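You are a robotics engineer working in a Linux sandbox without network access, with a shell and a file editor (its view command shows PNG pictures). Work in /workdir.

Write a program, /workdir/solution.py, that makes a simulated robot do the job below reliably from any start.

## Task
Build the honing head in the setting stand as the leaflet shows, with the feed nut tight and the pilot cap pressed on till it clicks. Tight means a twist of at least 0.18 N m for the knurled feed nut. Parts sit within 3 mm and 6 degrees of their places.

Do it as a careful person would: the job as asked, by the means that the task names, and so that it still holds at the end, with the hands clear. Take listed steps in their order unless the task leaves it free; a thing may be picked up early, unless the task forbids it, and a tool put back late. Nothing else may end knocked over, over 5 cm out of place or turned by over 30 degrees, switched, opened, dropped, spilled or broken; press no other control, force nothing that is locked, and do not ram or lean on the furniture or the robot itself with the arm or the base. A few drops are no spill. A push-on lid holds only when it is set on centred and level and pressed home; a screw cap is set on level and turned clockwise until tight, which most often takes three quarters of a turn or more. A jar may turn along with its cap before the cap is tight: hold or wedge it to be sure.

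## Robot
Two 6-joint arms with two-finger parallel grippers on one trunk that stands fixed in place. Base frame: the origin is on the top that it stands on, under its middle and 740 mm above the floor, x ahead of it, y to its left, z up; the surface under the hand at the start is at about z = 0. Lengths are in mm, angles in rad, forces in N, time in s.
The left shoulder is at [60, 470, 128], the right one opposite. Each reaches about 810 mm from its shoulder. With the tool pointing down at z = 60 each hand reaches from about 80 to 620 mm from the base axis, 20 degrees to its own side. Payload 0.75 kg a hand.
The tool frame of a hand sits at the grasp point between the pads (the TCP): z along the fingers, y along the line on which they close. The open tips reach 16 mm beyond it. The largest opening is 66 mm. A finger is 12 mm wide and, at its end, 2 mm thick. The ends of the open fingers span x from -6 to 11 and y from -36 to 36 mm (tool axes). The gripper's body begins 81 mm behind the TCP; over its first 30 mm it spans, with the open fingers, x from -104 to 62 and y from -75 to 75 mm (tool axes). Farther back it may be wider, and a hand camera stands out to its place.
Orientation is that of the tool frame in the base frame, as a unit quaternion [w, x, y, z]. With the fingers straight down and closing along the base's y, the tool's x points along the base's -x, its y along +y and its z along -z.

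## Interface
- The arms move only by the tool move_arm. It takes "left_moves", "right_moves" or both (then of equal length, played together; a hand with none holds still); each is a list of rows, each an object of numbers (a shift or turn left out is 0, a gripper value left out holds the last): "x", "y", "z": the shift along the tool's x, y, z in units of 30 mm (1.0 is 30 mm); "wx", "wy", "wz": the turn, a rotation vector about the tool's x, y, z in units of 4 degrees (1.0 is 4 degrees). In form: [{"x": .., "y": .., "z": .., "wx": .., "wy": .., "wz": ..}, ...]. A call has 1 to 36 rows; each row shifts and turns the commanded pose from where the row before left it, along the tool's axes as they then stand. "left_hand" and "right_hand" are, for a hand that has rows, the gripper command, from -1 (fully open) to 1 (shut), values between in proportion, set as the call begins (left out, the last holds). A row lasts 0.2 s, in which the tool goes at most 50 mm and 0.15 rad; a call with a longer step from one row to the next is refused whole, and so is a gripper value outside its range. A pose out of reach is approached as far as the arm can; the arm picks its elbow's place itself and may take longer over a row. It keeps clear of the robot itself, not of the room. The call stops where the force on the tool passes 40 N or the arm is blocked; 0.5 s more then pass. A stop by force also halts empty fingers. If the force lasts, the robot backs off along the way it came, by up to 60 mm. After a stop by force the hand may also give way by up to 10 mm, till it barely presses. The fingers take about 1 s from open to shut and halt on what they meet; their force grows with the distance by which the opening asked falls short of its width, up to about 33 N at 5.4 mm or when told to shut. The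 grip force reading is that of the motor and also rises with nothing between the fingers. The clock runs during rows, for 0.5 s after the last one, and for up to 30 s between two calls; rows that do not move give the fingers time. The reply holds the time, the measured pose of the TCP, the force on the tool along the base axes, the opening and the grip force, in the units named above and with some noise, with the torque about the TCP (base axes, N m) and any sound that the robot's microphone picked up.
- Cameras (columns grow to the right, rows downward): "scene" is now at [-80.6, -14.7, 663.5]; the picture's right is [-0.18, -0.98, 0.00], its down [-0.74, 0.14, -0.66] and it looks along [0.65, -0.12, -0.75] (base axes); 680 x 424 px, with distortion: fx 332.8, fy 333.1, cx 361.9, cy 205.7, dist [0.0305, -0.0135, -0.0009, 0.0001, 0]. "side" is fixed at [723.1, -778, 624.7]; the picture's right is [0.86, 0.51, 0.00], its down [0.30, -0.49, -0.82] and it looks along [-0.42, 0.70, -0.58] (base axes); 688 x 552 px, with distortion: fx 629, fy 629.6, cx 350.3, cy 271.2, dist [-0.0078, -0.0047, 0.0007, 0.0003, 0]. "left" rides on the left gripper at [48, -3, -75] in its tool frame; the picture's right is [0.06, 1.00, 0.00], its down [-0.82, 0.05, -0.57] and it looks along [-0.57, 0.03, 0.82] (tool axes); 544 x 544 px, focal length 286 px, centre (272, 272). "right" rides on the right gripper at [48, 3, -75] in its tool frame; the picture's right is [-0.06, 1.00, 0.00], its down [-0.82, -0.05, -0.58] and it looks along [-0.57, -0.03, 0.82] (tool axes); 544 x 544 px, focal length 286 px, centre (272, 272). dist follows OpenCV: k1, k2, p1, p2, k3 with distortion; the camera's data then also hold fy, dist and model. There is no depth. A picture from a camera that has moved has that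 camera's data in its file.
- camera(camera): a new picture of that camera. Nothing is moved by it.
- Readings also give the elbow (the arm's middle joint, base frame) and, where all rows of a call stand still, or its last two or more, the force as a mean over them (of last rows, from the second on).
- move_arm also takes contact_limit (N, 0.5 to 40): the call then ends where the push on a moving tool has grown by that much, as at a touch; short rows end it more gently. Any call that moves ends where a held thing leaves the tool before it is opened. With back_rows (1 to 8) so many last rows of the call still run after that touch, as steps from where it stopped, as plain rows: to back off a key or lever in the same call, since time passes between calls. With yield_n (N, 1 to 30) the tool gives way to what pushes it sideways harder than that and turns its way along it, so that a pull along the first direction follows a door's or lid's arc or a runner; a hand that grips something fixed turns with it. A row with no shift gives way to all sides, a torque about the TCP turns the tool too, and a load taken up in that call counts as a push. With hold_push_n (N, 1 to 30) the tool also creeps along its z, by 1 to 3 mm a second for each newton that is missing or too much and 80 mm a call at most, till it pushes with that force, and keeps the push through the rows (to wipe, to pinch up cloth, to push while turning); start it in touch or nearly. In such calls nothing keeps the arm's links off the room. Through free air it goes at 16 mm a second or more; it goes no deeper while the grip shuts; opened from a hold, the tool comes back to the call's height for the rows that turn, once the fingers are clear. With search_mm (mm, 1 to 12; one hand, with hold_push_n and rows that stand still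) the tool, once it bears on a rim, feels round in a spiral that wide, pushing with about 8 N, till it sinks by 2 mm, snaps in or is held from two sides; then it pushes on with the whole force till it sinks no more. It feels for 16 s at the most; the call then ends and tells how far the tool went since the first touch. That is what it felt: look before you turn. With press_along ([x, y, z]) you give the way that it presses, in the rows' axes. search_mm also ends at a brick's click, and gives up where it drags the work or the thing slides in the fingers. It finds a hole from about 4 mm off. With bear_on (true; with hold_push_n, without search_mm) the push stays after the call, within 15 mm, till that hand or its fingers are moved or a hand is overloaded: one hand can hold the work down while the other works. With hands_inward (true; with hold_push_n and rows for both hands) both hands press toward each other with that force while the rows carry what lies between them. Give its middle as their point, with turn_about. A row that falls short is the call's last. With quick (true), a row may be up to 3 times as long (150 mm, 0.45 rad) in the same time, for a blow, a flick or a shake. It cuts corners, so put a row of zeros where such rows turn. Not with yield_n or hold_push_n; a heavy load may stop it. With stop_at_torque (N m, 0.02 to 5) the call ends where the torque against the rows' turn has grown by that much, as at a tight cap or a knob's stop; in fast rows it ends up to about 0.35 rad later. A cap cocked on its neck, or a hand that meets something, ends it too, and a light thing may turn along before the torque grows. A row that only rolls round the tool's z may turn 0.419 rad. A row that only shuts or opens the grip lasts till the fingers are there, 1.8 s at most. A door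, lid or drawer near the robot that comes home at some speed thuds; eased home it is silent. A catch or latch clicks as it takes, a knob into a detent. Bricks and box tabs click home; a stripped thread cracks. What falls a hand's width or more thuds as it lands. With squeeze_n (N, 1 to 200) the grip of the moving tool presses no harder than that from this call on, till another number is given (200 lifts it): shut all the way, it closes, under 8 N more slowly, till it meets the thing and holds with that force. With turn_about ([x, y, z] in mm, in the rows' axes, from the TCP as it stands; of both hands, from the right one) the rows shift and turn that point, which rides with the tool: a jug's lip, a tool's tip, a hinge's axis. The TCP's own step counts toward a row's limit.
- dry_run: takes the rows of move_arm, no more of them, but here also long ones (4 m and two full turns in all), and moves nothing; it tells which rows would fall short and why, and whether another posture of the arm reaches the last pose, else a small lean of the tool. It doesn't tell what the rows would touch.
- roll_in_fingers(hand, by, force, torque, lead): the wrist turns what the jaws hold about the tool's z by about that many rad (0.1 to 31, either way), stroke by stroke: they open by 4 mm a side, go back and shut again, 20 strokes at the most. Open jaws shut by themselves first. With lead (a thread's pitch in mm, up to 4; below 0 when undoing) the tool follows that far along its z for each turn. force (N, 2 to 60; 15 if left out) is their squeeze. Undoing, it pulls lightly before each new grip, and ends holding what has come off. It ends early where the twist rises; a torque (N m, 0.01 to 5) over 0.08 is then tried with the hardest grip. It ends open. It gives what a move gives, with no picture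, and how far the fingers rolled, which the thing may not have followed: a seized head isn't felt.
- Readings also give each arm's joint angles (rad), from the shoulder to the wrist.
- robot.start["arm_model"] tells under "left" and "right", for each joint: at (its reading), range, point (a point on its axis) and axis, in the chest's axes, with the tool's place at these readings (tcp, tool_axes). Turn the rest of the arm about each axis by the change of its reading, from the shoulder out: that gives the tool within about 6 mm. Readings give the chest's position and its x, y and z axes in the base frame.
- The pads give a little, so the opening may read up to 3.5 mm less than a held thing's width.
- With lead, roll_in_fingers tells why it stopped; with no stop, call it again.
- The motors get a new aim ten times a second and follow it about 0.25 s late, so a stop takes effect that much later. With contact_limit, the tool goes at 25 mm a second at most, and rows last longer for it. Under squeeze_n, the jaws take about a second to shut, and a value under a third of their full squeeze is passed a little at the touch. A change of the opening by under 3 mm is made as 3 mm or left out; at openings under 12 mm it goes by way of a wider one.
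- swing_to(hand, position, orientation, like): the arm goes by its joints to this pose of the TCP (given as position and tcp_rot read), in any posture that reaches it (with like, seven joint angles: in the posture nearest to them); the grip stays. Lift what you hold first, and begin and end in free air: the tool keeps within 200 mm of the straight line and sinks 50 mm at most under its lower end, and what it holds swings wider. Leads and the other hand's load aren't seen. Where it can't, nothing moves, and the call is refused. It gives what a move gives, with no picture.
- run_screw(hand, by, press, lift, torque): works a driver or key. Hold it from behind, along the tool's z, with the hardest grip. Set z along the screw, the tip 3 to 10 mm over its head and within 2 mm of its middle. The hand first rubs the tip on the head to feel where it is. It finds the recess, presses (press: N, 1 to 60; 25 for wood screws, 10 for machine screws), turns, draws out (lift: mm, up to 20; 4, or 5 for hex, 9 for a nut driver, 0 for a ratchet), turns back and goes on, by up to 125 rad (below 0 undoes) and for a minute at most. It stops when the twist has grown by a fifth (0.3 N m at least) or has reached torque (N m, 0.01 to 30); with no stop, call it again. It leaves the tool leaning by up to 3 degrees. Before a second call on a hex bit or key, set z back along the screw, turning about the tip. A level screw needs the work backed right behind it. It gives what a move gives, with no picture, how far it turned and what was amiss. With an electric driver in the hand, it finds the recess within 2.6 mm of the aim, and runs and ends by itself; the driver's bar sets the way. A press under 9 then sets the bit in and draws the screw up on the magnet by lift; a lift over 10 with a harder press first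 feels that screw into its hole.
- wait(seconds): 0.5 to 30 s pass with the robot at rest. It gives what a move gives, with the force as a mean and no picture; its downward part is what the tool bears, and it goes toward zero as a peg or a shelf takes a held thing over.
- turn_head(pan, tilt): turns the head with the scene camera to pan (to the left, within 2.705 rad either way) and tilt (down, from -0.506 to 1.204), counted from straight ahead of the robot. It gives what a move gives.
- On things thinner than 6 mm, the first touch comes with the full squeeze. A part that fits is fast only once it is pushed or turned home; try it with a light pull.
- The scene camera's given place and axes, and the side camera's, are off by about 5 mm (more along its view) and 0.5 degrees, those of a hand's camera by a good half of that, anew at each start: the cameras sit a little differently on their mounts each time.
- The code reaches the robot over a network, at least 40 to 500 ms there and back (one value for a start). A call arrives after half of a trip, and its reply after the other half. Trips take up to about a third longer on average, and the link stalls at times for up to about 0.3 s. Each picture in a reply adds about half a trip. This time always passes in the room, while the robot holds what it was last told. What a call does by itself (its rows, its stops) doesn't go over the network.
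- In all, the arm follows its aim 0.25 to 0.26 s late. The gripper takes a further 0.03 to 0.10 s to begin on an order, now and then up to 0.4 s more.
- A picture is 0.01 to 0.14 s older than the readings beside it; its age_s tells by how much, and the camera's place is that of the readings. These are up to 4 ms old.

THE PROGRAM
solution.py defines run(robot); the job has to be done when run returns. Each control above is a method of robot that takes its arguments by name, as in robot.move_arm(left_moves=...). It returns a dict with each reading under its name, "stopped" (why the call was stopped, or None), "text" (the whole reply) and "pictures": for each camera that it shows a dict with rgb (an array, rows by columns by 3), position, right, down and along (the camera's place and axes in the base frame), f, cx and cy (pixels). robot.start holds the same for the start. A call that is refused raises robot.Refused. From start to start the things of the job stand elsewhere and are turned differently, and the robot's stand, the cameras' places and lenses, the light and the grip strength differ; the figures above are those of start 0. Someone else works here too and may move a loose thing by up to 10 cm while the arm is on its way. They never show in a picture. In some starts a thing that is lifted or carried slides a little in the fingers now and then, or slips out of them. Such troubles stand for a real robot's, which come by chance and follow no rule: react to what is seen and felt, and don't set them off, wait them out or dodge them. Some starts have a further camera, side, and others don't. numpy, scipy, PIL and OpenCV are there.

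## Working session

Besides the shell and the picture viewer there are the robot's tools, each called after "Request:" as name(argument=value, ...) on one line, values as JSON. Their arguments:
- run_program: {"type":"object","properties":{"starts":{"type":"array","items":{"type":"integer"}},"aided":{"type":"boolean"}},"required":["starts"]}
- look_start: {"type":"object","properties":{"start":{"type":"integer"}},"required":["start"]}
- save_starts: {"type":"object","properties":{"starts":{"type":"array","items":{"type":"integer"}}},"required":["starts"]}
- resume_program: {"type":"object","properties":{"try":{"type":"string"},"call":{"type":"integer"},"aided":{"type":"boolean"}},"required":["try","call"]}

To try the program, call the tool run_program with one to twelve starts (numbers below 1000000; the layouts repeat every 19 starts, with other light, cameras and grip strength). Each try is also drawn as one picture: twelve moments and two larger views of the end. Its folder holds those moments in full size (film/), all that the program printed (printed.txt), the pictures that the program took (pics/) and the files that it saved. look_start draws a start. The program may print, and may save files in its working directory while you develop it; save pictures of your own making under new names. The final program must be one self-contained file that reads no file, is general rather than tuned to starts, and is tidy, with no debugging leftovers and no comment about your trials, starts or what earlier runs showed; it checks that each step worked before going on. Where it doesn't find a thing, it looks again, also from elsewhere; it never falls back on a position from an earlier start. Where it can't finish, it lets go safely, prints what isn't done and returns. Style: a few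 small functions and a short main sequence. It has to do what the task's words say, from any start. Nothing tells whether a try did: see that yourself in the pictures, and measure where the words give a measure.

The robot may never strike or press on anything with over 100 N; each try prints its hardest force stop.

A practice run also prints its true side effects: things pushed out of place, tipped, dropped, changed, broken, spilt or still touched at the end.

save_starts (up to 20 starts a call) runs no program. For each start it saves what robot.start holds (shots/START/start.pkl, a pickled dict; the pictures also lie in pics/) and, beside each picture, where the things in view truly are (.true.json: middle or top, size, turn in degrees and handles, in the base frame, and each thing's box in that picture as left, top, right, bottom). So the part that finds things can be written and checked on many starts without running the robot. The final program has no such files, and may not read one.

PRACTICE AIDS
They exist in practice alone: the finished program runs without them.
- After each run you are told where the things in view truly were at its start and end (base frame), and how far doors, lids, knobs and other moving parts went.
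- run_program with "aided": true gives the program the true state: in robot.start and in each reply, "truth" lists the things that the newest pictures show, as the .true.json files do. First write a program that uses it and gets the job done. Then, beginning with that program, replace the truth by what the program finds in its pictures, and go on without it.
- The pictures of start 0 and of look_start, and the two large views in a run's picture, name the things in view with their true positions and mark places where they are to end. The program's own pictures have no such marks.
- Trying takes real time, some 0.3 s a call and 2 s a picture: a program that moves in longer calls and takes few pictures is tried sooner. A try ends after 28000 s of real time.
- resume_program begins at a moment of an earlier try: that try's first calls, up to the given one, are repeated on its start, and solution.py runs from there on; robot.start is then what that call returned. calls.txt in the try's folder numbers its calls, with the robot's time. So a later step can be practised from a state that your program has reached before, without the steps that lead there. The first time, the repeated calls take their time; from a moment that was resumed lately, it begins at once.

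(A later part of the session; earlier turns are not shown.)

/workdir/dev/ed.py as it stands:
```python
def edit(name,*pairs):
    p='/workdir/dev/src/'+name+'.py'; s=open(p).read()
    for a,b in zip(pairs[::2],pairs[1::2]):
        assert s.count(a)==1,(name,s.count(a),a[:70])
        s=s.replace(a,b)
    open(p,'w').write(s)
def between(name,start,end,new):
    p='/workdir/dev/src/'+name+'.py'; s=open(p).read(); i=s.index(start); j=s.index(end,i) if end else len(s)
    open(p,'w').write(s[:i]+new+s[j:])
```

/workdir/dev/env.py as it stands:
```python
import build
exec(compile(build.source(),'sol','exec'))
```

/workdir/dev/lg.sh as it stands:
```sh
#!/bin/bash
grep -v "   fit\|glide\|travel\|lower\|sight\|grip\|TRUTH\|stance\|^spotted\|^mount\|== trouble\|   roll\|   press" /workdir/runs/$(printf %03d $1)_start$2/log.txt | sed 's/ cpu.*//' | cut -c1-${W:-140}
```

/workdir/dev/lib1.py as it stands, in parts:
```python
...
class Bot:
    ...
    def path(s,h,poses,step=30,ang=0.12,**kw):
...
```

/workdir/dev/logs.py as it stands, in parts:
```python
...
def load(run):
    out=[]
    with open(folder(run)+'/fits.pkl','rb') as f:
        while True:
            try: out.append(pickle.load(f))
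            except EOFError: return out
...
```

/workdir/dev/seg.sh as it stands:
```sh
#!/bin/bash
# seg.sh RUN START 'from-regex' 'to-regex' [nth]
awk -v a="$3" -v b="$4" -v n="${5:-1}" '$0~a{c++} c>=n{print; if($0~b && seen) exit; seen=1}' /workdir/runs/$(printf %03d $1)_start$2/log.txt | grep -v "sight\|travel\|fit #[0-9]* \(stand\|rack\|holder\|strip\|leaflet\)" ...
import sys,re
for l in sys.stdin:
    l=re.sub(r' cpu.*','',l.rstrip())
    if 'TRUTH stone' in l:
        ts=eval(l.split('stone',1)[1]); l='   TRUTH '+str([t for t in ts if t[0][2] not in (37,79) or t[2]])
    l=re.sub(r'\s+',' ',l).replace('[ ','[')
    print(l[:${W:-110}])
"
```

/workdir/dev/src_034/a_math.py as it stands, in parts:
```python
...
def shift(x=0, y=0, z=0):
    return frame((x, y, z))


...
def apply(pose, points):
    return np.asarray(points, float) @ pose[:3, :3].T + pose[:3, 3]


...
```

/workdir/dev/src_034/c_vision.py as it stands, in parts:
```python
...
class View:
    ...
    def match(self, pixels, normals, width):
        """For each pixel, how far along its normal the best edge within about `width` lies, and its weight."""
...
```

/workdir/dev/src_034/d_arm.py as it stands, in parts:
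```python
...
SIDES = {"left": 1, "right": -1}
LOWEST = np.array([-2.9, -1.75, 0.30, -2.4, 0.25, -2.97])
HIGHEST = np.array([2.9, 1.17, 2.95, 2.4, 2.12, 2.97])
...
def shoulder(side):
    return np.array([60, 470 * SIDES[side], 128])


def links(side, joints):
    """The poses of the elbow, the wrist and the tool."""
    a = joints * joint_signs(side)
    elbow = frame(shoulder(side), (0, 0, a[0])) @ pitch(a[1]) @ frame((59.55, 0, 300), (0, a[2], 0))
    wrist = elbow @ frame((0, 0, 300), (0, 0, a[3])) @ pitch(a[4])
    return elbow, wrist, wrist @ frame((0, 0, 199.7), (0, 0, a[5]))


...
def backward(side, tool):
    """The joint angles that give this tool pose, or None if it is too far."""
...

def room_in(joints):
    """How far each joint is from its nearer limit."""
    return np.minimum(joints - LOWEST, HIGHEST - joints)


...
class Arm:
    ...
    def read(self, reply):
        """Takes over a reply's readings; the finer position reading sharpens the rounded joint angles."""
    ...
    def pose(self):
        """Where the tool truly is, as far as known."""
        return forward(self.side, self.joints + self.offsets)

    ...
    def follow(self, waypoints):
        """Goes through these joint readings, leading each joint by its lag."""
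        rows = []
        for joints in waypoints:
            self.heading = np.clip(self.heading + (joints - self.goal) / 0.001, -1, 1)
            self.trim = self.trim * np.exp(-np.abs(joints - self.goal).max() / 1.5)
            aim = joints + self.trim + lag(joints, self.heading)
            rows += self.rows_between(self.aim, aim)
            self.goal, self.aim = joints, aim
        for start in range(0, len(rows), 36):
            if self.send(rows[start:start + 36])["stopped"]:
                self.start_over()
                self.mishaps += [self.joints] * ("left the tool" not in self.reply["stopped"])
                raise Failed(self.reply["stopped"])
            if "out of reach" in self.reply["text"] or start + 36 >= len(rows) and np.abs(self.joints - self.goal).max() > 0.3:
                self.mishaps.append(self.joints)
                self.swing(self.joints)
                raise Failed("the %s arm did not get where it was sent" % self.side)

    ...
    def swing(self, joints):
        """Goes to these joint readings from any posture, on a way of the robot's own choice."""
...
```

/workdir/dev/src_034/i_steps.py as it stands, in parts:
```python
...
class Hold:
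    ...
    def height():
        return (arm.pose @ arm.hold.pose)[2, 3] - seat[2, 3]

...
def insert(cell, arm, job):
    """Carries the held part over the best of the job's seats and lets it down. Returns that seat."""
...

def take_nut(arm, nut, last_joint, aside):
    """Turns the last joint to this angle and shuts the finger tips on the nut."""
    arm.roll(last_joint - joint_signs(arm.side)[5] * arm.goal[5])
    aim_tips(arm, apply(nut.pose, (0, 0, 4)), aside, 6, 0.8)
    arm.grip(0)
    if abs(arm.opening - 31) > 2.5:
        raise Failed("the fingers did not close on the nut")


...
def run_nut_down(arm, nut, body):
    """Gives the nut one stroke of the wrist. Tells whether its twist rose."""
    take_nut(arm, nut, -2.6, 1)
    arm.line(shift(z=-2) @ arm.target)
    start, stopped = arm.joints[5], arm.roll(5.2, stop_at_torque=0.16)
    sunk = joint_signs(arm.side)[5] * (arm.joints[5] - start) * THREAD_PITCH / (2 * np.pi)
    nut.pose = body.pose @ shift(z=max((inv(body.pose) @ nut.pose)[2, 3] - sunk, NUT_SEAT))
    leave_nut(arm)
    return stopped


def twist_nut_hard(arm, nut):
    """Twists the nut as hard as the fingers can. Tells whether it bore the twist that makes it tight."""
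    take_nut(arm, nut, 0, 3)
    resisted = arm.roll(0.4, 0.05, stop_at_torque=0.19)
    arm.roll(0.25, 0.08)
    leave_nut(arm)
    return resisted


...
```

Request:
run_program(starts=[147,150,137,152,153,154,155,157,158,159,161,162], aided=true)

```text
start 147: the program ran to its end; ended at 852 s after 547 calls; force stops 0; side effects: none; picture: runs/034_start147/film.png
truly, at the start (base frame, mm): head body middle [462.0, 124.0, 21.0], turned -93.0 degrees; honing stone middle [190.0, 265.0, 37.0], turned -180.0 degrees; honing stone middle [190.0, 215.0, 37.0], turned -180.0 degrees; honing stone middle [190.0, 165.0, 37.0], turned -180.0 degrees; honing stone middle [190.0, 115.0, 37.0], turned -180.0 degrees; expander cone middle [232.0, -229.0, 25.0], turned -3.0 degrees; retaining cup middle [300.0, -61.0, 8.0], turned -128.0 degrees; feed spring middle [209.0, -306.0, 9.0], turned -88.0 degrees; thrust washer middle [304.0, -255.0, 9.0], turned -85.0 degrees; knurled feed nut middle [368.0, -159.0, 7.0], turned -86.0 degrees; pilot cap middle [104.0, -309.0, 9.0], turned -147.0 degrees; leaflet middle [547.0, -129.0, 133.0], turned -88.0 degrees
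truly, at the end (base frame, mm): head body middle [220.0, -50.0, 94.0], turned 177.0 degrees; honing stone middle [238.0, -51.0, 79.0], turned -3.0 degrees; honing stone middle [219.0, -68.0, 79.0], turned -93.0 degrees; honing stone middle [221.0, -32.0, 79.0], turned 87.0 degrees; honing stone middle [203.0, -49.0, 79.0], turned 177.0 degrees; expander cone middle [220.0, -50.0, 95.0], turned -4.0 degrees; retaining cup middle [220.0, -50.0, 108.0], turned -100.0 degrees; feed spring middle [219.0, -50.0, 129.0], turned -60.0 degrees; thrust washer middle [220.0, -50.0, 141.0], turned -68.0 degrees; knurled feed nut middle [220.0, -50.0, 151.0], turned -90.0 degrees; pilot cap middle [220.0, -50.0, 172.0], turned -116.0 degrees
done

start 150: the program ran to its end; ended at 1044 s after 763 calls; force stops 0; side effects: none; picture: runs/034_start150/film.png
truly, at the start (base frame, mm): head body middle [313.0, -173.0, 78.0], turned 67.0 degrees; honing stone middle [140.0, 215.0, 37.0], turned 180.0 degrees; honing stone middle [140.0, 165.0, 37.0], turned 180.0 degrees; honing stone middle [140.0, 115.0, 37.0], turned 180.0 degrees; honing stone middle [140.0, 65.0, 37.0], turned 180.0 degrees; expander cone middle [84.0, -5.0, 25.0], turned -100.0 degrees; retaining cup middle [154.0, -228.0, 8.0], turned 175.0 degrees; feed spring middle [197.0, -410.0, 9.0], turned -23.0 degrees; thrust washer middle [250.0, -400.0, 21.0], turned -90.0 degrees; knurled feed nut middle [37.0, -147.0, 7.0], turned 143.0 degrees; pilot cap middle [301.0, -358.0, 9.0], turned -7.0 degrees; leaflet middle [510.0, -129.0, 133.0], turned -92.0 degrees
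truly, at the end (base frame, mm): head body middle [170.0, -100.0, 94.0], turned 87.0 degrees; honing stone middle [188.0, -101.0, 79.0], turned -3.0 degrees; honing stone middle [171.0, -82.0, 79.0], turned 87.0 degrees; honing stone middle [169.0, -117.0, 79.0], turned -92.0 degrees; honing stone middle [153.0, -99.0, 79.0], turned 177.0 degrees; expander cone middle [170.0, -100.0, 95.0], turned -27.0 degrees; retaining cup middle [170.0, -101.0, 108.0], turned 172.0 degrees; feed spring middle [170.0, -100.0, 129.0], turned 19.0 degrees; thrust washer middle [170.0, -100.0, 141.0], turned -48.0 degrees; knurled feed nut middle [170.0, -100.0, 151.0], turned 137.0 degrees; pilot cap middle [170.0, -100.0, 172.0], turned 42.0 degrees; leaflet middle [510.0, -129.0, 133.0], turned -92.0 degrees
done

start 137: the program ran to its end; ended at 935 s after 580 calls; force stops 0; side effects: none; picture: runs/034_start137/film.png
truly, at the start (base frame, mm): head body middle [96.0, -14.0, 78.0], turned -129.0 degrees; honing stone middle [190.0, 265.0, 37.0], turned 180.0 degrees; honing stone middle [190.0, 215.0, 37.0], turned 180.0 degrees; honing stone middle [190.0, 165.0, 37.0], turned 180.0 degrees; honing stone middle [190.0, 115.0, 37.0], turned 180.0 degrees; expander cone middle [49.0, -351.0, 25.0], turned -1.0 degrees; retaining cup middle [292.0, 27.0, 8.0], turned -114.0 degrees; feed spring middle [161.0, -79.0, 9.0], turned 65.0 degrees; thrust washer middle [300.0, -350.0, 21.0], turned -90.0 degrees; knurled feed nut middle [233.0, -373.0, 7.0], turned 135.0 degrees; pilot cap middle [154.0, -150.0, 9.0], turned 46.0 degrees; leaflet middle [483.0, -57.0, 133.0], turned -87.0 degrees
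truly, at the end (base frame, mm): head body middle [220.0, -50.0, 94.0], turned 177.0 degrees; honing stone middle [220.0, -67.0, 79.0], turned -93.0 degrees; honing stone middle [238.0, -51.0, 79.0], turned -2.0 degrees; honing stone middle [221.0, -33.0, 79.0], turned 87.0 degrees; honing stone middle [202.0, -50.0, 79.0], turned 177.0 degrees; expander cone middle [220.0, -50.0, 95.0], turned 56.0 degrees; retaining cup middle [220.0, -51.0, 108.0], turned -131.0 degrees; feed spring middle [221.0, -50.0, 129.0], turned 16.0 degrees; thrust washer middle [220.0, -50.0, 141.0], turned -51.0 degrees; knurled feed nut middle [220.0, -50.0, 151.0], turned 142.0 degrees; pilot cap middle [220.0, -50.0, 173.0], turned 31.0 degrees
done

start 152: the program ran to its end; ended at 823 s after 536 calls; force stops 0; side effects: none; picture: runs/034_start152/film.png
truly, at the start (base frame, mm): head body middle [505.0, 241.0, 78.0], turned 127.0 degrees; honing stone middle [340.0, 215.0, 37.0], turned 180.0 degrees; honing stone middle [340.0, 165.0, 37.0], turned 180.0 degrees; honing stone middle [340.0, 115.0, 37.0], turned 180.0 degrees; honing stone middle [340.0, 65.0, 37.0], turned 180.0 degrees; expander cone middle [523.0, -49.0, 25.0], turned -18.0 degrees; retaining cup middle [201.0, -192.0, 8.0], turned 164.0 degrees; feed spring middle [207.0, -298.0, 9.0], turned 45.0 degrees; thrust washer middle [450.0, -400.0, 21.0], turned -90.0 degrees; knurled feed nut middle [275.0, -502.0, 7.0], turned 81.0 degrees; pilot cap middle [533.0, -90.0, 9.0], turned 147.0 degrees; leaflet middle [688.0, -166.0, 133.0], turned -96.0 degrees
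truly, at the end (base frame, mm): head body middle [370.0, -100.0, 94.0], turned 87.0 degrees; honing stone middle [369.0, -118.0, 79.0], turned -93.0 degrees; honing stone middle [387.0, -101.0, 79.0], turned -3.0 degrees; honing stone middle [371.0, -82.0, 79.0], turned 87.0 degrees; honing stone middle [352.0, -99.0, 79.0], turned 177.0 degrees; expander cone middle [370.0, -100.0, 95.0], turned -9.0 degrees; retaining cup middle [369.0, -101.0, 108.0], turned 147.0 degrees; feed spring middle [370.0, -100.0, 129.0], turned 45.0 degrees; thrust washer middle [370.0, -100.0, 141.0], turned -63.0 degrees; knurled feed nut middle [370.0, -100.0, 151.0], turned 87.0 degrees; pilot cap middle [370.0, -100.0, 172.0], turned 162.0 degrees
done

start 153: the program ran to its end; ended at 812 s after 537 calls; force stops 0; side effects: none; picture: runs/034_start153/film.png
truly, at the start (base frame, mm): head body middle [193.0, 107.0, 78.0], turned 30.0 degrees; honing stone middle [240.0, 215.0, 37.0], turned -180.0 degrees; honing stone middle [240.0, 165.0, 37.0], turned -180.0 degrees; honing stone middle [240.0, 115.0, 37.0], turned -180.0 degrees; honing stone middle [240.0, 65.0, 37.0], turned -180.0 degrees; expander cone middle [235.0, -248.0, 25.0], turned 168.0 degrees; retaining cup middle [204.0, -517.0, 8.0], turned -85.0 degrees; feed spring middle [443.0, -166.0, 9.0], turned -167.0 degrees; thrust washer middle [350.0, -400.0, 21.0], turned -90.0 degrees; knurled feed nut middle [380.0, -30.0, 7.0], turned 164.0 degrees; pilot cap middle [308.0, -214.0, 9.0], turned -18.0 degrees; leaflet middle [584.0, -62.0, 133.0], turned -88.0 degrees
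truly, at the end (base frame, mm): head body middle [270.0, -100.0, 94.0], turned -3.0 degrees; honing stone middle [269.0, -117.0, 79.0], turned -93.0 degrees; honing stone middle [271.0, -83.0, 79.0], turned 87.0 degrees; honing stone middle [252.0, -99.0, 79.0], turned 177.0 degrees; honing stone middle [287.0, -101.0, 79.0], turned -3.0 degrees; expander cone middle [270.0, -100.0, 95.0], turned 163.0 degrees; retaining cup middle [270.0, -100.0, 108.0], turned 18.0 degrees; feed spring middle [270.0, -101.0, 129.0], turned -151.0 degrees; thrust washer middle [270.0, -100.0, 141.0], turned -46.0 degrees; knurled feed nut middle [270.0, -100.0, 151.0], turned 129.0 degrees; pilot cap middle [270.0, -100.0, 173.0], turned -3.0 degrees
done

start 154: the program ran to its end; ended at 777 s after 684 calls; force stops 0; side effects: none; picture: runs/034_start154/film.png
truly, at the start (base frame, mm): head body middle [126.0, 300.0, 78.0], turned -11.0 degrees; honing stone middle [190.0, 265.0, 37.0], turned -180.0 degrees; honing stone middle [190.0, 215.0, 37.0], turned -180.0 degrees; honing stone middle [190.0, 165.0, 37.0], turned -180.0 degrees; honing stone middle [190.0, 115.0, 37.0], turned -180.0 degrees; expander cone middle [78.0, -70.0, 25.0], turned -31.0 degrees; retaining cup middle [188.0, -344.0, 8.0], turned -163.0 degrees; feed spring middle [225.0, -166.0, 9.0], turned 53.0 degrees; thrust washer middle [300.0, -350.0, 21.0], turned -90.0 degrees; knurled feed nut middle [357.0, -281.0, 7.0], turned -20.0 degrees; pilot cap middle [4.0, -237.0, 9.0], turned 8.0 degrees; leaflet middle [528.0, -55.0, 133.0], turned -85.0 degrees
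truly, at the end (base frame, mm): head body middle [220.0, -50.0, 94.0], turned -3.0 degrees; honing stone middle [237.0, -50.0, 79.0], turned -3.0 degrees; honing stone middle [219.0, -68.0, 79.0], turned -93.0 degrees; honing stone middle [221.0, -32.0, 79.0], turned 87.0 degrees; honing stone middle [202.0, -49.0, 79.0], turned 178.0 degrees; expander cone middle [220.0, -50.0, 95.0], turned 10.0 degrees; retaining cup middle [221.0, -50.0, 108.0], turned -165.0 degrees; feed spring middle [220.0, -51.0, 129.0], turned 62.0 degrees; thrust washer middle [220.0, -51.0, 141.0], turned -48.0 degrees; knurled feed nut middle [220.0, -50.0, 151.0], turned -25.0 degrees; pilot cap middle [220.0, -50.0, 172.0], turned -108.0 degrees
setting in the cap: it is not where it was seen
done

start 155: the program ran to its end; ended at 910 s after 587 calls; force stops 0; side effects: none; picture: runs/034_start155/film.png
truly, at the start (base frame, mm): head body middle [315.0, 79.0, 78.0], turned -14.0 degrees; honing stone middle [240.0, 165.0, 37.0], turned -180.0 degrees; honing stone middle [240.0, 115.0, 37.0], turned -180.0 degrees; honing stone middle [240.0, 65.0, 37.0], turned -180.0 degrees; honing stone middle [240.0, 15.0, 37.0], turned -180.0 degrees; expander cone middle [198.0, -90.0, 25.0], turned 9.0 degrees; retaining cup middle [309.0, -52.0, 8.0], turned 174.0 degrees; feed spring middle [185.0, -411.0, 9.0], turned 163.0 degrees; thrust washer middle [350.0, -450.0, 21.0], turned -90.0 degrees; knurled feed nut middle [192.0, -148.0, 7.0], turned 176.0 degrees; pilot cap middle [285.0, -461.0, 9.0], turned 17.0 degrees; leaflet middle [554.0, -248.0, 133.0], turned -91.0 degrees
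truly, at the end (base frame, mm): head body middle [270.0, -150.0, 94.0], turned -3.0 degrees; honing stone middle [269.0, -167.0, 79.0], turned -92.0 degrees; honing stone middle [271.0, -132.0, 79.0], turned 87.0 degrees; honing stone middle [252.0, -149.0, 79.0], turned 177.0 degrees; honing stone middle [287.0, -150.0, 79.0], turned -3.0 degrees; expander cone middle [270.0, -150.0, 95.0], turned -10.0 degrees; retaining cup middle [269.0, -150.0, 108.0], turned 170.0 degrees; feed spring middle [271.0, -149.0, 129.0], turned 179.0 degrees; thrust washer middle [270.0, -149.0, 141.0], turned -35.0 degrees; knurled feed nut middle [270.0, -150.0, 151.0], turned 77.0 degrees; pilot cap middle [270.0, -150.0, 172.0], turned 76.0 degrees; leaflet middle [554.0, -248.0, 133.0], turned -91.0 degrees
done

start 157: the program ran to its end; ended at 799 s after 510 calls; force stops 0; side effects: none; picture: runs/034_start157/film.png
truly, at the start (base frame, mm): head body middle [307.0, -78.0, 78.0], turned -124.0 degrees; honing stone middle [190.0, 265.0, 37.0], turned -180.0 degrees; honing stone middle [190.0, 215.0, 37.0], turned -180.0 degrees; honing stone middle [190.0, 165.0, 37.0], turned -180.0 degrees; honing stone middle [190.0, 115.0, 37.0], turned -180.0 degrees; expander cone middle [366.0, -74.0, 25.0], turned 166.0 degrees; retaining cup middle [101.0, -150.0, 8.0], turned 19.0 degrees; feed spring middle [364.0, -35.0, 9.0], turned 174.0 degrees; thrust washer middle [301.0, -290.0, 16.0], turned -90.0 degrees; knurled feed nut middle [41.0, -217.0, 7.0], turned -67.0 degrees; pilot cap middle [372.0, -196.0, 9.0], turned -164.0 degrees; leaflet middle [539.0, -82.0, 133.0], turned -95.0 degrees
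truly, at the end (base frame, mm): head body middle [220.0, -50.0, 94.0], turned -93.0 degrees; honing stone middle [219.0, -67.0, 79.0], turned -93.0 degrees; honing stone middle [237.0, -50.0, 79.0], turned -3.0 degrees; honing stone middle [221.0, -32.0, 79.0], turned 87.0 degrees; honing stone middle [202.0, -49.0, 79.0], turned 177.0 degrees; expander cone middle [220.0, -50.0, 95.0], turned 179.0 degrees; retaining cup middle [221.0, -51.0, 108.0], turned -13.0 degrees; feed spring middle [220.0, -50.0, 129.0], turned -175.0 degrees; thrust washer middle [220.0, -50.0, 141.0], turned -31.0 degrees; knurled feed nut middle [220.0, -50.0, 151.0], turned -138.0 degrees; pilot cap middle [220.0, -50.0, 172.0], turned -149.0 degrees
done

start 158: the program ran to its end; ended at 803 s after 548 calls; force stops 0; side effects: none; picture: runs/034_start158/film.png
truly, at the start (base frame, mm): head body middle [200.0, 168.0, 78.0], turned 166.0 degrees; honing stone middle [290.0, 215.0, 37.0], turned -180.0 degrees; honing stone middle [290.0, 165.0, 37.0], turned -180.0 degrees; honing stone middle [290.0, 115.0, 37.0], turned -180.0 degrees; honing stone middle [290.0, 65.0, 37.0], turned -180.0 degrees; expander cone middle [361.0, -22.0, 25.0], turned 8.0 degrees; retaining cup middle [326.0, -194.0, 8.0], turned 35.0 degrees; feed spring middle [469.0, -240.0, 9.0], turned -51.0 degrees; thrust washer middle [400.0, -400.0, 21.0], turned -90.0 degrees; knurled feed nut middle [256.0, -269.0, 7.0], turned -27.0 degrees; pilot cap middle [349.0, -487.0, 9.0], turned 98.0 degrees; leaflet middle [639.0, 19.0, 133.0], turned -96.0 degrees
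truly, at the end (base frame, mm): head body middle [320.0, -100.0, 94.0], turned 177.0 degrees; honing stone middle [319.0, -118.0, 79.0], turned -93.0 degrees; honing stone middle [321.0, -82.0, 79.0], turned 87.0 degrees; honing stone middle [302.0, -99.0, 79.0], turned 177.0 degrees; honing stone middle [338.0, -101.0, 79.0], turned -3.0 degrees; expander cone middle [320.0, -100.0, 95.0], turned 3.0 degrees; retaining cup middle [320.0, -100.0, 108.0], turned 32.0 degrees; feed spring middle [319.0, -100.0, 129.0], turned -42.0 degrees; thrust washer middle [320.0, -100.0, 141.0], turned -47.0 degrees; knurled feed nut middle [320.0, -100.0, 151.0], turned -35.0 degrees; pilot cap middle [320.0, -100.0, 172.0], turned 158.0 degrees
tightening the nut: the fingers did not close on the nut
done

start 159: the program ran to its end; ended at 955 s after 593 calls; force stops 0; side effects: none; picture: runs/034_start159/film.png
truly, at the start (base frame, mm): head body middle [242.0, 136.0, 78.0], turned -26.0 degrees; honing stone middle [340.0, 215.0, 37.0], turned 180.0 degrees; honing stone middle [340.0, 165.0, 37.0], turned 180.0 degrees; honing stone middle [340.0, 115.0, 37.0], turned 180.0 degrees; honing stone middle [340.0, 65.0, 37.0], turned 180.0 degrees; expander cone middle [303.0, -224.0, 25.0], turned 0.0 degrees; retaining cup middle [168.0, -127.0, 8.0], turned 48.0 degrees; feed spring middle [383.0, -8.0, 9.0], turned -107.0 degrees; thrust washer middle [450.0, -400.0, 21.0], turned -90.0 degrees; knurled feed nut middle [165.0, -362.0, 7.0], turned 88.0 degrees; pilot cap middle [486.0, -133.0, 9.0], turned -171.0 degrees; leaflet middle [678.0, 21.0, 133.0], turned -92.0 degrees
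truly, at the end (base frame, mm): head body middle [370.0, -100.0, 94.0], turned -3.0 degrees; honing stone middle [369.0, -117.0, 79.0], turned -93.0 degrees; honing stone middle [388.0, -101.0, 79.0], turned -2.0 degrees; honing stone middle [371.0, -82.0, 79.0], turned 88.0 degrees; honing stone middle [352.0, -99.0, 79.0], turned 178.0 degrees; expander cone middle [370.0, -100.0, 95.0], turned -4.0 degrees; retaining cup middle [369.0, -100.0, 108.0], turned 16.0 degrees; feed spring middle [370.0, -99.0, 129.0], turned -107.0 degrees; thrust washer middle [370.0, -99.0, 141.0], turned -62.0 degrees; knurled feed nut middle [370.0, -100.0, 151.0], turned 136.0 degrees; pilot cap middle [370.0, -100.0, 173.0], turned -156.0 degrees
done

start 161: the program ran to its end; ended at 935 s after 572 calls; force stops 0; side effects: none; picture: runs/034_start161/film.png
truly, at the start (base frame, mm): head body middle [278.0, -75.0, 78.0], turned -53.0 degrees; honing stone middle [340.0, 215.0, 37.0], turned -180.0 degrees; honing stone middle [340.0, 165.0, 37.0], turned -180.0 degrees; honing stone middle [340.0, 115.0, 37.0], turned -180.0 degrees; honing stone middle [340.0, 65.0, 37.0], turned -180.0 degrees; expander cone middle [336.0, -444.0, 25.0], turned 16.0 degrees; retaining cup middle [452.0, -70.0, 8.0], turned 14.0 degrees; feed spring middle [288.0, -148.0, 9.0], turned -79.0 degrees; thrust washer middle [450.0, -400.0, 21.0], turned -90.0 degrees; knurled feed nut middle [510.0, -255.0, 7.0], turned -22.0 degrees; pilot cap middle [280.0, -418.0, 9.0], turned 64.0 degrees; leaflet middle [666.0, -153.0, 133.0], turned -89.0 degrees
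truly, at the end (base frame, mm): head body middle [370.0, -100.0, 94.0], turned -3.0 degrees; honing stone middle [369.0, -117.0, 79.0], turned -93.0 degrees; honing stone middle [388.0, -101.0, 79.0], turned -3.0 degrees; honing stone middle [371.0, -82.0, 79.0], turned 87.0 degrees; honing stone middle [352.0, -99.0, 79.0], turned 177.0 degrees; expander cone middle [370.0, -100.0, 95.0], turned 57.0 degrees; retaining cup middle [369.0, -100.0, 108.0], turned 73.0 degrees; feed spring middle [371.0, -100.0, 129.0], turned -95.0 degrees; thrust washer middle [370.0, -99.0, 141.0], turned -48.0 degrees; knurled feed nut middle [370.0, -100.0, 151.0], turned -45.0 degrees; pilot cap middle [370.0, -100.0, 173.0], turned 95.0 degrees
done

start 162: the program ran to its end; ended at 524 s after 266 calls; force stops 0; side effects: head stone is still touched; picture: runs/034_start162/film.png
truly, at the start (base frame, mm): head body middle [362.0, 154.0, 78.0], turned -11.0 degrees; honing stone middle [290.0, 215.0, 37.0], turned 180.0 degrees; honing stone middle [290.0, 165.0, 37.0], turned 180.0 degrees; honing stone middle [290.0, 115.0, 37.0], turned 180.0 degrees; honing stone middle [290.0, 65.0, 37.0], turned 180.0 degrees; expander cone middle [384.0, -285.0, 31.0], turned -96.0 degrees; retaining cup middle [124.0, -44.0, 8.0], turned -30.0 degrees; feed spring middle [413.0, -192.0, 9.0], turned -51.0 degrees; thrust washer middle [403.0, -368.0, 9.0], turned -95.0 degrees; knurled feed nut middle [491.0, -415.0, 7.0], turned 175.0 degrees; pilot cap middle [195.0, -304.0, 9.0], turned -159.0 degrees; leaflet middle [648.0, 8.0, 133.0], turned -90.0 degrees
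truly, at the end (base frame, mm): head body middle [320.0, -100.0, 94.0], turned -90.0 degrees; honing stone middle [320.0, -117.0, 79.0], turned -90.0 degrees; honing stone middle [320.0, -82.0, 79.0], turned 90.0 degrees; honing stone middle [303.0, -100.0, 79.0], turned -180.0 degrees; honing stone middle [291.0, 82.0, 101.0], turned 179.0 degrees; expander cone middle [384.0, -285.0, 31.0], turned -96.0 degrees; retaining cup middle [124.0, -44.0, 8.0], turned -30.0 degrees; feed spring middle [413.0, -192.0, 9.0], turned -51.0 degrees; thrust washer middle [403.0, -368.0, 9.0], turned -95.0 degrees; knurled feed nut middle [491.0, -415.0, 7.0], turned 175.0 degrees; pilot cap middle [195.0, -304.0, 9.0], turned -159.0 degrees; leaflet middle [648.0, 8.0, 133.0], turned -90.0 degrees
setting in the stone: the right arm did not get where it was sent
setting in the stone: the right arm did not get where it was sent
setting in the stone: the right arm did not get where it was sent
setting in the stone: the right arm did not get where it was sent
setting in the stone: the right arm did not get where it was sent
setting in the stone: the right arm did not get where it was sent
setting in the stone: the right arm did not get where it was sent
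setting in the stone: the right arm did not get where it was sent
setting in the stone: the right arm did not get where it was sent
setting in the stone: the right arm did not get where it was sent
letting go: the right arm did not get where it was sent
letting go: the right arm did not get where it was sent
letting go: the right arm did not get where it was sent
letting go: the right arm did not get where it was sent
letting go: the right arm did not get where it was sent
letting go: the right arm did not get where it was sent
letting go: the right arm did not get where it was sent
letting go: the right arm did not get where it was sent
letting go: the right arm did not get where it was sent
letting go: the right arm did not get where it was sent
withdrawing: stopped in row 28 (right hand): the arm was blocked; the commanded pose is now the measured one
withdrawing: the right arm did not get where it was sent
withdrawing: the right arm did not get where it was sent
withdrawing: the right arm did not get where it was sent
withdrawing: the right arm did not get where it was sent
withdrawing: the right arm did not get where it was sent
withdrawing: the right arm did not get where it was sent
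withdrawing: the right arm did not get where it was sent
withdrawing: the right arm did not get where it was sent
withdrawing: the right arm did not get where it was sent
not done: setting in the stone, setting in the cone, setting in the cup, setting in the spring, setting in the washer, setting in the nut, tightening the nut, setting in the cap, pressing the cap on
```

```bash
cd /workdir/dev; W=260 ./lg.sh 34 162 | grep -v hindrance | tail -n +14 | head -50; grep -n "travel\|>>\|glide\|==" ../runs/034_start162/log.txt | sed -n '/stone picked | call 17/,$p' | head -10
```

```text
measured stone 0.97 [293.34 209.87  36.7 ] [-0. -0.  1.] rack
grasp stone left 2.04 [-0.61  0.01 -0.79] 11.80 to body
   confirm 0.78 0.40
== stone picked | call 105 t 206.00
   SLIPPED [ 0.49  0.43 -0.    0.2  -1.02 -0.04] 0.87 0.89
measured stone 0.76 [ 320.24 -122.43   79.35] [0. 0. 1.] stand
== setting in the stone | call 123 t 235.60
measured stone 0.81 [291.87 110.15  36.81] [-0.  0.  1.] rack
grasp stone right 3.51 [ 0.79 -0.01 -0.61] 11.80 to body
   confirm 0.67 0.61
== stone picked | call 140 t 272.70
measured stone 0.76 [ 301.49 -104.48   79.16] [ 0. -0.  1.] stand
== setting in the stone | call 157 t 298.50
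measured stone 0.94 [290.84  59.81  36.95] [0. 0. 1.] rack
grasp stone right 3.64 [ 0.5  -0.01 -0.87] 11.80 to body
   confirm 0.68 0.46
== stone picked | call 173 t 337.10
== TROUBLE the right arm did not get where it was sent | call 176 t 352.90
== TROUBLE the right arm did not get where it was sent | call 180 t 364.30
== TROUBLE the right arm did not get where it was sent | call 184 t 371.10
== TROUBLE the right arm did not get where it was sent | call 188 t 377.90
== TROUBLE the right arm did not get where it was sent | call 192 t 384.80
== TROUBLE the right arm did not get where it was sent | call 196 t 391.40
== TROUBLE the right arm did not get where it was sent | call 199 t 396.80
== TROUBLE the right arm did not get where it was sent | call 202 t 402.20
== TROUBLE the right arm did not get where it was sent | call 205 t 407.50
== TROUBLE the right arm did not get where it was sent | call 208 t 413.10
== TROUBLE the right arm did not get where it was sent | call 211 t 418.40
== TROUBLE the right arm did not get where it was sent | call 214 t 423.70
== TROUBLE the right arm did not get where it was sent | call 217 t 429.10
== TROUBLE the right arm did not get where it was sent | call 220 t 434.50
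== TROUBLE the right arm did not get where it was sent | call 223 t 439.90
== TROUBLE the right arm did not get where it was sent | call 226 t 445.20
== TROUBLE the right arm did not get where it was sent | call 229 t 450.60
== TROUBLE the right arm did not get where it was sent | call 232 t 456.00
== TROUBLE the right arm did not get where it was sent | call 235 t 461.40
== TROUBLE the right arm did not get where it was sent | call 238 t 466.90
   >> 239 move_arm stopped in row 28 (right hand): the arm was blocked; the commanded pose is now the measured one
== TROUBLE stopped in row 28 (right hand): the arm was blocked; the commanded pose is now the measured one | call 239 t 473.90
== TROUBLE the right arm did not get where it was sent | call 242 t 480.50
== TROUBLE the right arm did not get where it was sent | call 245 t 485.90
== TROUBLE the right arm did not get where it was sent | call 248 t 491.20
== TROUBLE the right arm did not get where it was sent | call 251 t 496.50
== TROUBLE the right arm did not get where it was sent | call 254 t 501.90
== TROUBLE the right arm did not get where it was sent | call 257 t 507.30
== TROUBLE the right arm did not get where it was sent | call 260 t 512.70
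== TROUBLE the right arm did not get where it was sent | call 263 t 518.00
== TROUBLE the right arm did not get where it was sent | call 266 t 523.30
542:== stone picked | call 173 t 337.10 cpu 78.67 MB 204
544:   travel right 53 [ 0.78  0.63  0.8   0.42  2.03 -2.2 ]
545:== TROUBLE the right arm did not get where it was sent | call 176 t 352.90 cpu 79.26 MB 204
546:== trouble | call 176 t 352.90 cpu 79.26 MB 204
549:   travel right 32 [ 1.34  0.76  0.86 -0.53  1.39  1.42]
550:== TROUBLE the right arm did not get where it was sent | call 180 t 364.30 cpu 79.38 MB 204
551:== trouble | call 180 t 364.30 cpu 79.38 MB 204
554:   travel right 3 [ 1.34  0.76  0.86 -0.53  1.39  1.42]
555:== TROUBLE the right arm did not get where it was sent | call 184 t 371.10 cpu 79.44 MB 204
556:== trouble | call 184 t 371.10 cpu 79.44 MB 204
```

```bash
cd /workdir/dev; W=150 ./seg.sh 34 158 '== setting in the nut' 'tightening the nut' 1 | tail -60
```

```text
 glide [1.03 0.62 -4.11] [1.6, 2.5, 2.5]
 glide [-0.43 -0.52 -5.77] [1.3, 1.8, 1.8]
 grip 0 30.80 20.40
 roll 5.20 2.58 [0.13, 0.08, 0.08] 30.80 False
 grip 46 46.00 0.00
 roll -5.20 -2.59 [0.09, -0.03, -0.08] 46.00 False
 glide [1.06 0.79 -2.11] [-0.1, 2.1, 3.0]
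 glide [0.44 -0.06 -4.05] [1.1, 2.5, 3.5]
 grip 0 31.00 20.60
 roll 5.20 2.58 [0.15, -0.12, 0.1] 30.80 False
 grip 46 45.80 0.00
 roll -5.20 -2.60 [0.01, 0.05, -0.04] 45.80 False
 glide [-0.9 -0.98 -4.41] [0.8, 1.3, 2.0]
 glide [-0.75 -1.04 -6.96] [-2.4, -3.2, 0.2]
 glide [0.8 -1.03 -7.46] [-0.2, -0.1, 0.8]
 glide [1.53 1.09 -7.34] [0.1, -1.3, 0.0]
 glide [1.43 1. -7.44] [2.5, 3.2, 2.5]
 glide [-0.5 -0.95 -7.45] [0.6, -0.6, -0.5]
 grip 0 30.80 21.20
 roll 5.20 2.59 [0.02, -0.04, 0.06] 30.80 False
 grip 46 45.80 0.20
 roll -5.20 -2.58 [0.03, -0.09, -0.04] 45.80 False
 glide [0.99 1.35 -3.96] [0.8, 0.8, 1.7]
 glide [-0.22 -0.6 -5.99] [-1.3, -1.8, 1.1]
 grip 0 31.20 21.20
 >> 464 move_arm stopped in row 10 (right hand): the held thing left the tool; the commanded pose is now the measured one
 roll 5.20 1.35 [0.04, -0.06, -0.08] 0.00 True
 grip 46 46.20 0.10
 roll -1.35 0.02 [-0.04, 0.06, -0.11] 46.40 False
 glide [-9.83 9.24 13.51] [-8.8, -6.0, 12.1]
 grip 0 5.70 21.00
== TROUBLE the fingers did not close on the nut | call 469 t 710.70
== trouble | call 469 t 710.70
 grip 26.90 27.10 0.30
 grip 15.70 15.20 0.00
 grip 46 45.80 0.10
 glide [1.31 1.52 9.5 ] [1.3, 2.6, 2.5]
 roll -3.87 -2.60 [-0.03, 0.05, -0.04] 45.80 False
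 glide [1.2 -0.13 7.89] [1.3, 0.6, 2.6]
 glide [0.94 -0.12 3.63] [0.5, 0.5, 1.3]
 glide [-1.37 0.71 0.41] [-2.0, -1.4, 0.6]
 glide [-1.29 0.33 -0.73] [-1.7, -1.6, 0.3]
 glide [0.65 -0.74 -0.8 ] [0.1, -1.1, 2.1]
 glide [0.66 -0.84 -0.91] [-2.8, -2.6, -1.1]
 grip 0 30.80 20.80
 >> 486 move_arm stopped in row 3 (right hand): the torque grew by the amount asked; the commanded pose is now the measured one
 roll 5.20 -2.40 [0.1, 0.0, -0.08] 28.20 True
 grip 46 46.00 0.10
 roll 2.40 -0.02 [-0.11, -0.02, 0.07] 46.00 False
 glide [-1.96 -0.06 -0.5 ] [1.1, 2.1, 3.3]
 glide [-1.85 0.25 -0.99] [0.0, -1.5, 1.3]
 glide [-0.66 -0.02 -1.34] [0.6, -0.4, 1.8]
 grip 0 31.20 20.80
 >> 494 move_arm stopped in row 7 (right hand): the torque grew by the amount asked; the commanded pose is now the measured one
 roll 0.40 0.28 [0.21, -0.08, -0.05] 30.80 True
 roll 0.25 0.52 [-0.01, -0.05, 0.21] 30.80 False
 grip 46 46.00 0.00
tight True 128.00
 TRUTH nut [([320.0, -100.0, 151.0], -35.0, 0)]
== tightening the nut | call 499 t 747.30
```

```bash
cd /workdir/dev; python3 - <<'E'
import glob,re
for d in sorted(glob.glob('/workdir/runs/03[14]_start*')):
    t=open(d+'/log.txt').read()
    if '== setting in the nut' not in t: continue
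    t=t.split('== setting in the nut')[1].split('== tightening')[0].split('\n'); out=[]; last=None; n=0
    for l in t:
        m=re.match(r'   glide \[(.*?)\]',l)
        if m: last=list(map(float,m[1].split())); n+=1
        if l.startswith('   grip 0'): out.append('%.1f/%d'%(last[2],n)); n=0; f=l.split()[-1]
    print(d[-12:],f,' '.join(out))
E
python3 - <<'E'
import sys; sys.path.insert(0,'/workdir/dev')
from logs import *
L=load('34_162')
for x in L:
    if x[0]=='call' and 171<=x[1]<=185: print(x[1],x[2],len(x[3].get('right_moves',[])),x[4]['time'],x[4]['right_joint angles'],x[4]['right_position'],x[4]['right_ft_force'],x[4]['right_elbow'])
E
```

```text
031_start134 33.20 0.4/4 -0.7/1 -4.1/6 -2.3/1 -2.6/1 -4.9/3 -4.7/2 -4.2/1 0.3/3
031_start135 32.60 0.6/6 -3.3/4 -5.6/2 -5.8/3 -3.4/1 -6.3/5 -2.9/1 -3.3/1 -0.5/5
031_start136 33.10 1.0/2 -2.5/2 -3.4/2 -3.8/2 -2.6/1 -3.3/1 -3.9/3 -2.1/1 1.1/6
031_start137 33.20 0.7/2 -4.0/2 -3.7/4 -4.1/2 -1.8/1 -2.3/1 -3.7/3 -3.2/1 -0.1/4
031_start138 32.80 -0.6/2 -0.8/1 -1.8/1 -2.4/1 -1.6/1 -2.7/1 -1.8/2 -1.4/1 -0.4/6
031_start146 32.50 -3.0/5 -1.3/1 -4.7/3 -1.8/1 -4.2/3 -2.9/1 -3.1/1 -6.5/3 0.5/4
031_start147 27.10 0.2/3 -3.7/2 -4.5/2 -3.9/1 -3.5/1 -3.3/1 -2.3/1 -3.1/1 -0.3/2
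031_start149 24.10 1.4/7 -3.9/5 -3.8/2 -5.4/1 -3.2/2 -1.3/2 -3.9/2 -2.1/2 0.2/2
031_start150 32.60 0.6/2 -4.2/3 -1.7/1 -1.8/1 -0.6/1 -2.5/1 -4.4/4 -1.1/1 -2.4/6
031_start151 29.10 0.7/3 -2.6/1 -2.0/1 -3.2/1 -3.4/1 -2.8/1 -3.0/3 -1.6/1 0.1/3
034_start137 33.00 -0.2/6 -2.8/1 -3.3/1 -5.5/3 -2.5/2 -2.0/1 -4.6/2 -3.5/2 0.3/3
034_start147 27.10 1.4/4 -3.0/1 -5.7/1 -4.4/1 -5.4/3 -3.8/1 -2.8/1 -2.3/1 -0.8/2
034_start150 32.70 0.7/2 -2.0/1 -2.8/2 -5.2/6 -5.3/2 -2.2/1 -3.3/1 -3.0/1 -0.8/2
034_start152 33.20 0.6/4 0.6/3 1.5/1 1.3/1 0.2/2 -0.4/1 -3.0/5 -0.1/1 -2.5/6
034_start153 20.70 -1.1/3 -0.5/1 -5.7/3 -3.4/1 -4.6/3 -5.9/2 -6.4/6 -3.6/2 -1.3/3
034_start154 24.50 1.3/4 -5.3/2 -3.3/1 -2.5/1 -4.0/2 -4.2/4 -1.9/1 -2.5/1 0.4/2
034_start155 32.60 -4.3/4 -3.9/3 -3.4/2 -4.8/4 -2.8/1 -3.1/1 -3.9/2 -3.8/1 0.7/4 1.9/4 -0.2/2
034_start157 27.90 0.4/3 0.0/4 -3.0/1 -2.7/1 -2.8/1 -4.5/3 -5.0/1 -2.0/1 -2.8/6
034_start158 20.80 -0.2/4 -2.2/2 -3.5/1 -3.8/1 -5.8/3 -4.0/2 -7.5/6 -6.0/2 13.5/1 -0.9/7 -1.3/3
034_start159 33.30 0.8/5 0.5/1 -5.8/4 -7.3/1 -4.6/1 -2.2/1 -1.7/1 -4.0/4 -0.7/4
034_start161 32.70 0.7/7 -1.1/4 -1.6/1 -1.3/1 -0.2/1 0.7/1 0.9/1 -2.4/3 0.1/3 -1.1/6 -1.3/6
171 move_arm 2 335.8 [1.34, 0.791, 0.0, 0.922, -0.524, 1.323, 1.485] [286.1, 69.9, 81.9] [-0.3, 0.2, -5.1] [117.9, -222.0, 297.1]
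172 move_arm 3 337.1 [1.339, 0.771, 0.0, 0.822, -0.51, 1.424, 1.422] [286.4, 69.5, 121.6] [-0.2, 0.1, -4.4] [117.9, -225.0, 301.8]
174 move_arm 36 347.3 [1.044, 0.384, 0.0, 0.295, 0.283, 1.998, -1.012] [236.9, -64.2, 443.7] [-3.2, -3.4, -4.1] [144.1, -324.8, 384.1]
175 move_arm 17 351.5 [0.77, 1.021, 0.0, 0.014, 0.583, 2.215, -1.972] [364.5, -52.0, 211.3] [-2.3, -1.2, 0.0] [265.9, -269.9, 234.1]
176 swing_to 0 352.9 [0.77, 1.021, 0.0, 0.023, 0.574, 2.215, -1.974] [365.2, -52.7, 208.9] [-4.2, -4.2, -4.3] [265.9, -269.9, 234.1]
177 move_arm 0 354.2 [0.77, 1.021, 0.0, 0.023, 0.574, 2.215, -1.974] [365.2, -52.7, 208.9] [-4.0, -3.3, -4.6] [265.9, -269.9, 234.1]
178 move_arm 2 355.4 [0.77, 1.019, 0.0, 0.024, 0.574, 2.215, -1.974] [365.2, -52.7, 208.9] [-3.8, -2.4, -3.9] [265.9, -269.9, 234.1]
179 move_arm 32 362.8 [1.335, 1.155, 0.0, 0.038, -0.508, 1.85, 1.168] [288.3, 79.9, 128.8] [2.3, 8.5, 4.8] [130.0, -179.9, 195.2]
180 swing_to 0 364.3 [1.335, 1.155, 0.0, 0.037, -0.508, 1.852, 1.169] [287.9, 79.9, 128.7] [1.8, 5.9, 3.3] [130.0, -179.9, 194.0]
181 move_arm 0 365.7 [1.335, 1.157, 0.0, 0.035, -0.506, 1.852, 1.168] [287.8, 79.8, 128.8] [0.8, 5.2, 2.2] [130.0, -179.9, 194.0]
182 move_arm 2 366.9 [1.335, 1.157, 0.0, 0.035, -0.506, 1.852, 1.168] [287.8, 79.9, 128.9] [1.3, 5.0, 1.1] [130.0, -179.9, 194.0]
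183 move_arm 9 369.6 [1.339, 1.148, 0.0, 0.038, -0.529, 1.812, 1.192] [291.9, 86.5, 136.4] [3.0, 8.8, 4.9] [127.9, -179.9, 196.8]
184 swing_to 0 371.1 [1.339, 1.15, 0.0, 0.035, -0.524, 1.813, 1.19] [291.1, 86.6, 136.0] [-0.9, 1.5, 0.9] [128.1, -180.0, 196.2]
185 move_arm 0 372.5 [1.339, 1.15, 0.0, 0.035, -0.522, 1.813, 1.192] [290.9, 86.7, 135.9] [0.4, 0.5, 0.6] [128.1, -180.0, 196.2]
```

```bash
cd /workdir/dev; cat > /tmp/e.py <<'E'
import sys; sys.path.insert(0,'/workdir/dev')
from ed import *
edit('d_arm', '-1.75, 0.30, -2.4', '-1.75, 0.46, -2.4',
'''def room_in(joints):''', '''def elbow_up(side, joints):
    """These joint angles or, if the elbow is stretched or bent the wrong way, good ones for nearly the same tool pose."""
    _, wrist, tool = links(side, joints)
    return joints if joints[2] > 0.4 else backward(side, shift(*(shoulder(side) - wrist[:3, 3]) / 100) @ tool)


def room_in(joints):''', '''                self.swing(self.joints)
''', '''                self.swing(elbow_up(self.side, self.joints))
''')
edit('i_steps', '''def take_nut(arm, nut, last_joint, aside):
    """Turns the last joint to this angle and shuts the finger tips on the nut."""''', '''def take_nut(arm, nut, last_joint, height, aside):
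    """Turns the last joint to this angle and shuts the finger tips on the nut at this height."""''',
'''apply(nut.pose, (0, 0, 4)), aside, 6, 0.8)''', '''apply(nut.pose, (0, 0, height)), aside, 6, 0.8)''',
'take_nut(arm, nut, -2.6, 1)', 'take_nut(arm, nut, -2.6, 6.5, 1)', 'take_nut(arm, nut, 0, 3)', 'take_nut(arm, nut, 0, 4, 3)')
E
python3 /tmp/e.py; for s in 147 150 137 152 153 154 155 157 158 159 161; do echo "$s: $(grep -c BLOCKED ../runs/034_start$s/log.txt) blocked, $(grep -c TROUBLE ../runs/034_start$s/log.txt) trouble, $(grep -c '== again' ../runs/034_start$s/log.txt) again, $(grep -c SLIPPED ../runs/034_start$s/log.txt) slipped; $(grep '^grasp' ../runs/034_start$s/log.txt | sed 's/\[.*\]//' | awk '{printf "%s%s%.0f%s ", substr($2,1,3), substr($3,1,1), $4, ($NF=="body"||$NF=="stand")?"":">"$NF}')"; done; cat v6.py | head -30; python3 v6.py 034 | tail -30
```

```text
147: 0 blocked, 0 trouble, 0 again, 2 slipped; bodl15 stol2 stol2 stol3 stol3 conr2 cupr2 sprr2 wasr8 nutr1 capr2 
150: 0 blocked, 0 trouble, 1 again, 1 slipped; bodr0 stol2 stol2 stor3 stol1>rack stor2 conl3 cupr2 sprr4 wasr2 nutr1 capr2 
137: 0 blocked, 0 trouble, 1 again, 0 slipped; bodl0 stol2 stol2 stol3 stol3 conr6 cupr2 sprr6 wasr2 nutr1 capr2 
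152: 0 blocked, 0 trouble, 1 again, 0 slipped; bodl2 stol2 stor2 stol3 stol1>rack stor2 conr3 cupr2 sprr2 wasr2 nutr1 capr3 
153: 1 blocked, 0 trouble, 0 again, 4 slipped; bodr1 stol2 stol2 stor3 stol3 conr2 cupr4 sprr2 wasr2 nutr1 capr2 
154: 0 blocked, 1 trouble, 0 again, 2 slipped; bodl0 stol2 stol2 stol3 stol3 conr2 cupr2 sprr2 wasr2 nutr1 capr2 capr2 
155: 1 blocked, 0 trouble, 0 again, 3 slipped; bodr1 stol1 stol2 stor3 stor3 conr2 cupr2 sprr4 wasr1 nutr4 capr2 
157: 0 blocked, 0 trouble, 0 again, 1 slipped; bodr0 stol2 stol2 stol2 stol3 conr2 cupr2 sprr2 wasr3 nutr1 capr2 
158: 0 blocked, 1 trouble, 0 again, 0 slipped; bodl1 stol2 stol2 stol3 stor4 conr2 cupr2 sprr2 wasr2 nutr1 capr2 
159: 1 blocked, 0 trouble, 1 again, 2 slipped; bodr1 stol2 stor2 stol3 stol1>rack stor2 conr2 cupr2 sprr2 wasr2 nutr4 capr2 
161: 0 blocked, 0 trouble, 1 again, 1 slipped; bodr0 stol2 stor2 stol4 stol1>rack stor2 conr2 cupr2 sprr2 wasr1 nutr1 capr2 
import glob,re,sys,collections,numpy as np
S=collections.defaultdict(list)
for f in sorted(glob.glob('/workdir/runs/%s_start*/log.txt'%sys.argv[1])):
    seq=[];kind=None
    for l in open(f):
        if l.startswith('grasp'): kind=l.split()[1]+'>'+l.split()[-1]
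        if l.startswith('   lower'):
            a=l.replace('[',' ').replace(']',' ').replace(',',' ').split(); seq.append([float(x) for x in a[1:8]])
        elif seq and (l.startswith('   grip') or 'BLOCKED' in l):
            s=np.array(seq); lag=s[:,1]-s[:,0]; seq=[]
            run3=max([lag[i:i+3].min() for i in range(len(lag)-2)] or [0])
            S[kind,'BLOCKED' in l].append((lag.max(),run3,s[:,6].max(),np.hypot(*s[-1,2:4]),s[-1,1]))
np.set_printoptions(precision=1,suppress=True,linewidth=200)
for k,v in sorted(S.items()):
    v=np.array(v); print(k,len(v)); 
    for n,c in zip(('lag','run3','force','side','end'),v.T): print('    ',n,np.sort(c)[-12:])
('spring>body', False) 11
     lag [0.  0.2 0.4 1.2 1.8 2.1 2.4 2.6 3.2 3.3 5.1]
     run3 [-0.9 -0.4 -0.   0.1  0.1  1.1  1.2  1.3  1.3  1.7  4.4]
     force [2.6 2.7 2.9 3.  3.1 3.3 3.3 3.3 3.4 3.4 3.9]
     side [0.3 0.3 0.6 0.8 0.8 0.9 0.9 1.  1.  1.  1.3]
     end [3.5 3.9 4.6 4.7 4.8 5.1 5.8 6.4 6.8 6.8 6.8]
('stone>body', False) 47
     lag [2.8 2.9 2.9 2.9 3.1 3.2 3.5 3.6 5.3 5.4 5.5 6.6]
     run3 [1.4 1.4 1.4 1.6 1.7 2.1 2.2 2.4 2.4 2.9 3.1 4.1]
     force [3.9 3.9 4.  4.1 4.2 4.2 4.3 4.3 4.5 4.6 4.9 5.5]
     side [1.1 1.1 1.2 1.2 1.3 1.3 1.3 1.4 1.5 1.6 2.  2.1]
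     end [12.3 12.4 12.4 12.5 12.6 12.6 12.7 12.7 12.7 12.8 12.9 13. ]
('stone>body', True) 2
     lag [7.7 9.4]
     run3 [1.3 1.9]
     force [3.8 7.9]
     side [0.9 3.7]
     end [17.9 56.2]
('stone>rack', False) 4
     lag [0.6 1.  1.8 2.1]
     run3 [-0.5  0.2  0.5  0.6]
     force [2.8 2.9 3.6 3.9]
     side [1.  1.4 1.6 1.8]
     end [-0.6  0.1  0.6  0.7]
('washer>body', False) 11
     lag [-1.5  0.8  1.3  1.3  1.5  2.3  2.4  2.4  2.7  3.5  4.1]
     run3 [-2.2 -0.5 -0.3 -0.1  0.9  1.   1.   1.3  1.3  1.4  2.9]
     force [2.5 2.6 3.1 3.1 3.3 3.6 3.6 3.8 3.8 4.3 6.3]
     side [0.1 0.2 0.2 0.2 0.4 0.5 0.5 0.6 0.7 0.7 1. ]
     end [1.2 1.3 1.7 1.8 2.1 2.2 2.6 3.  3.6 3.8 3.8]
```

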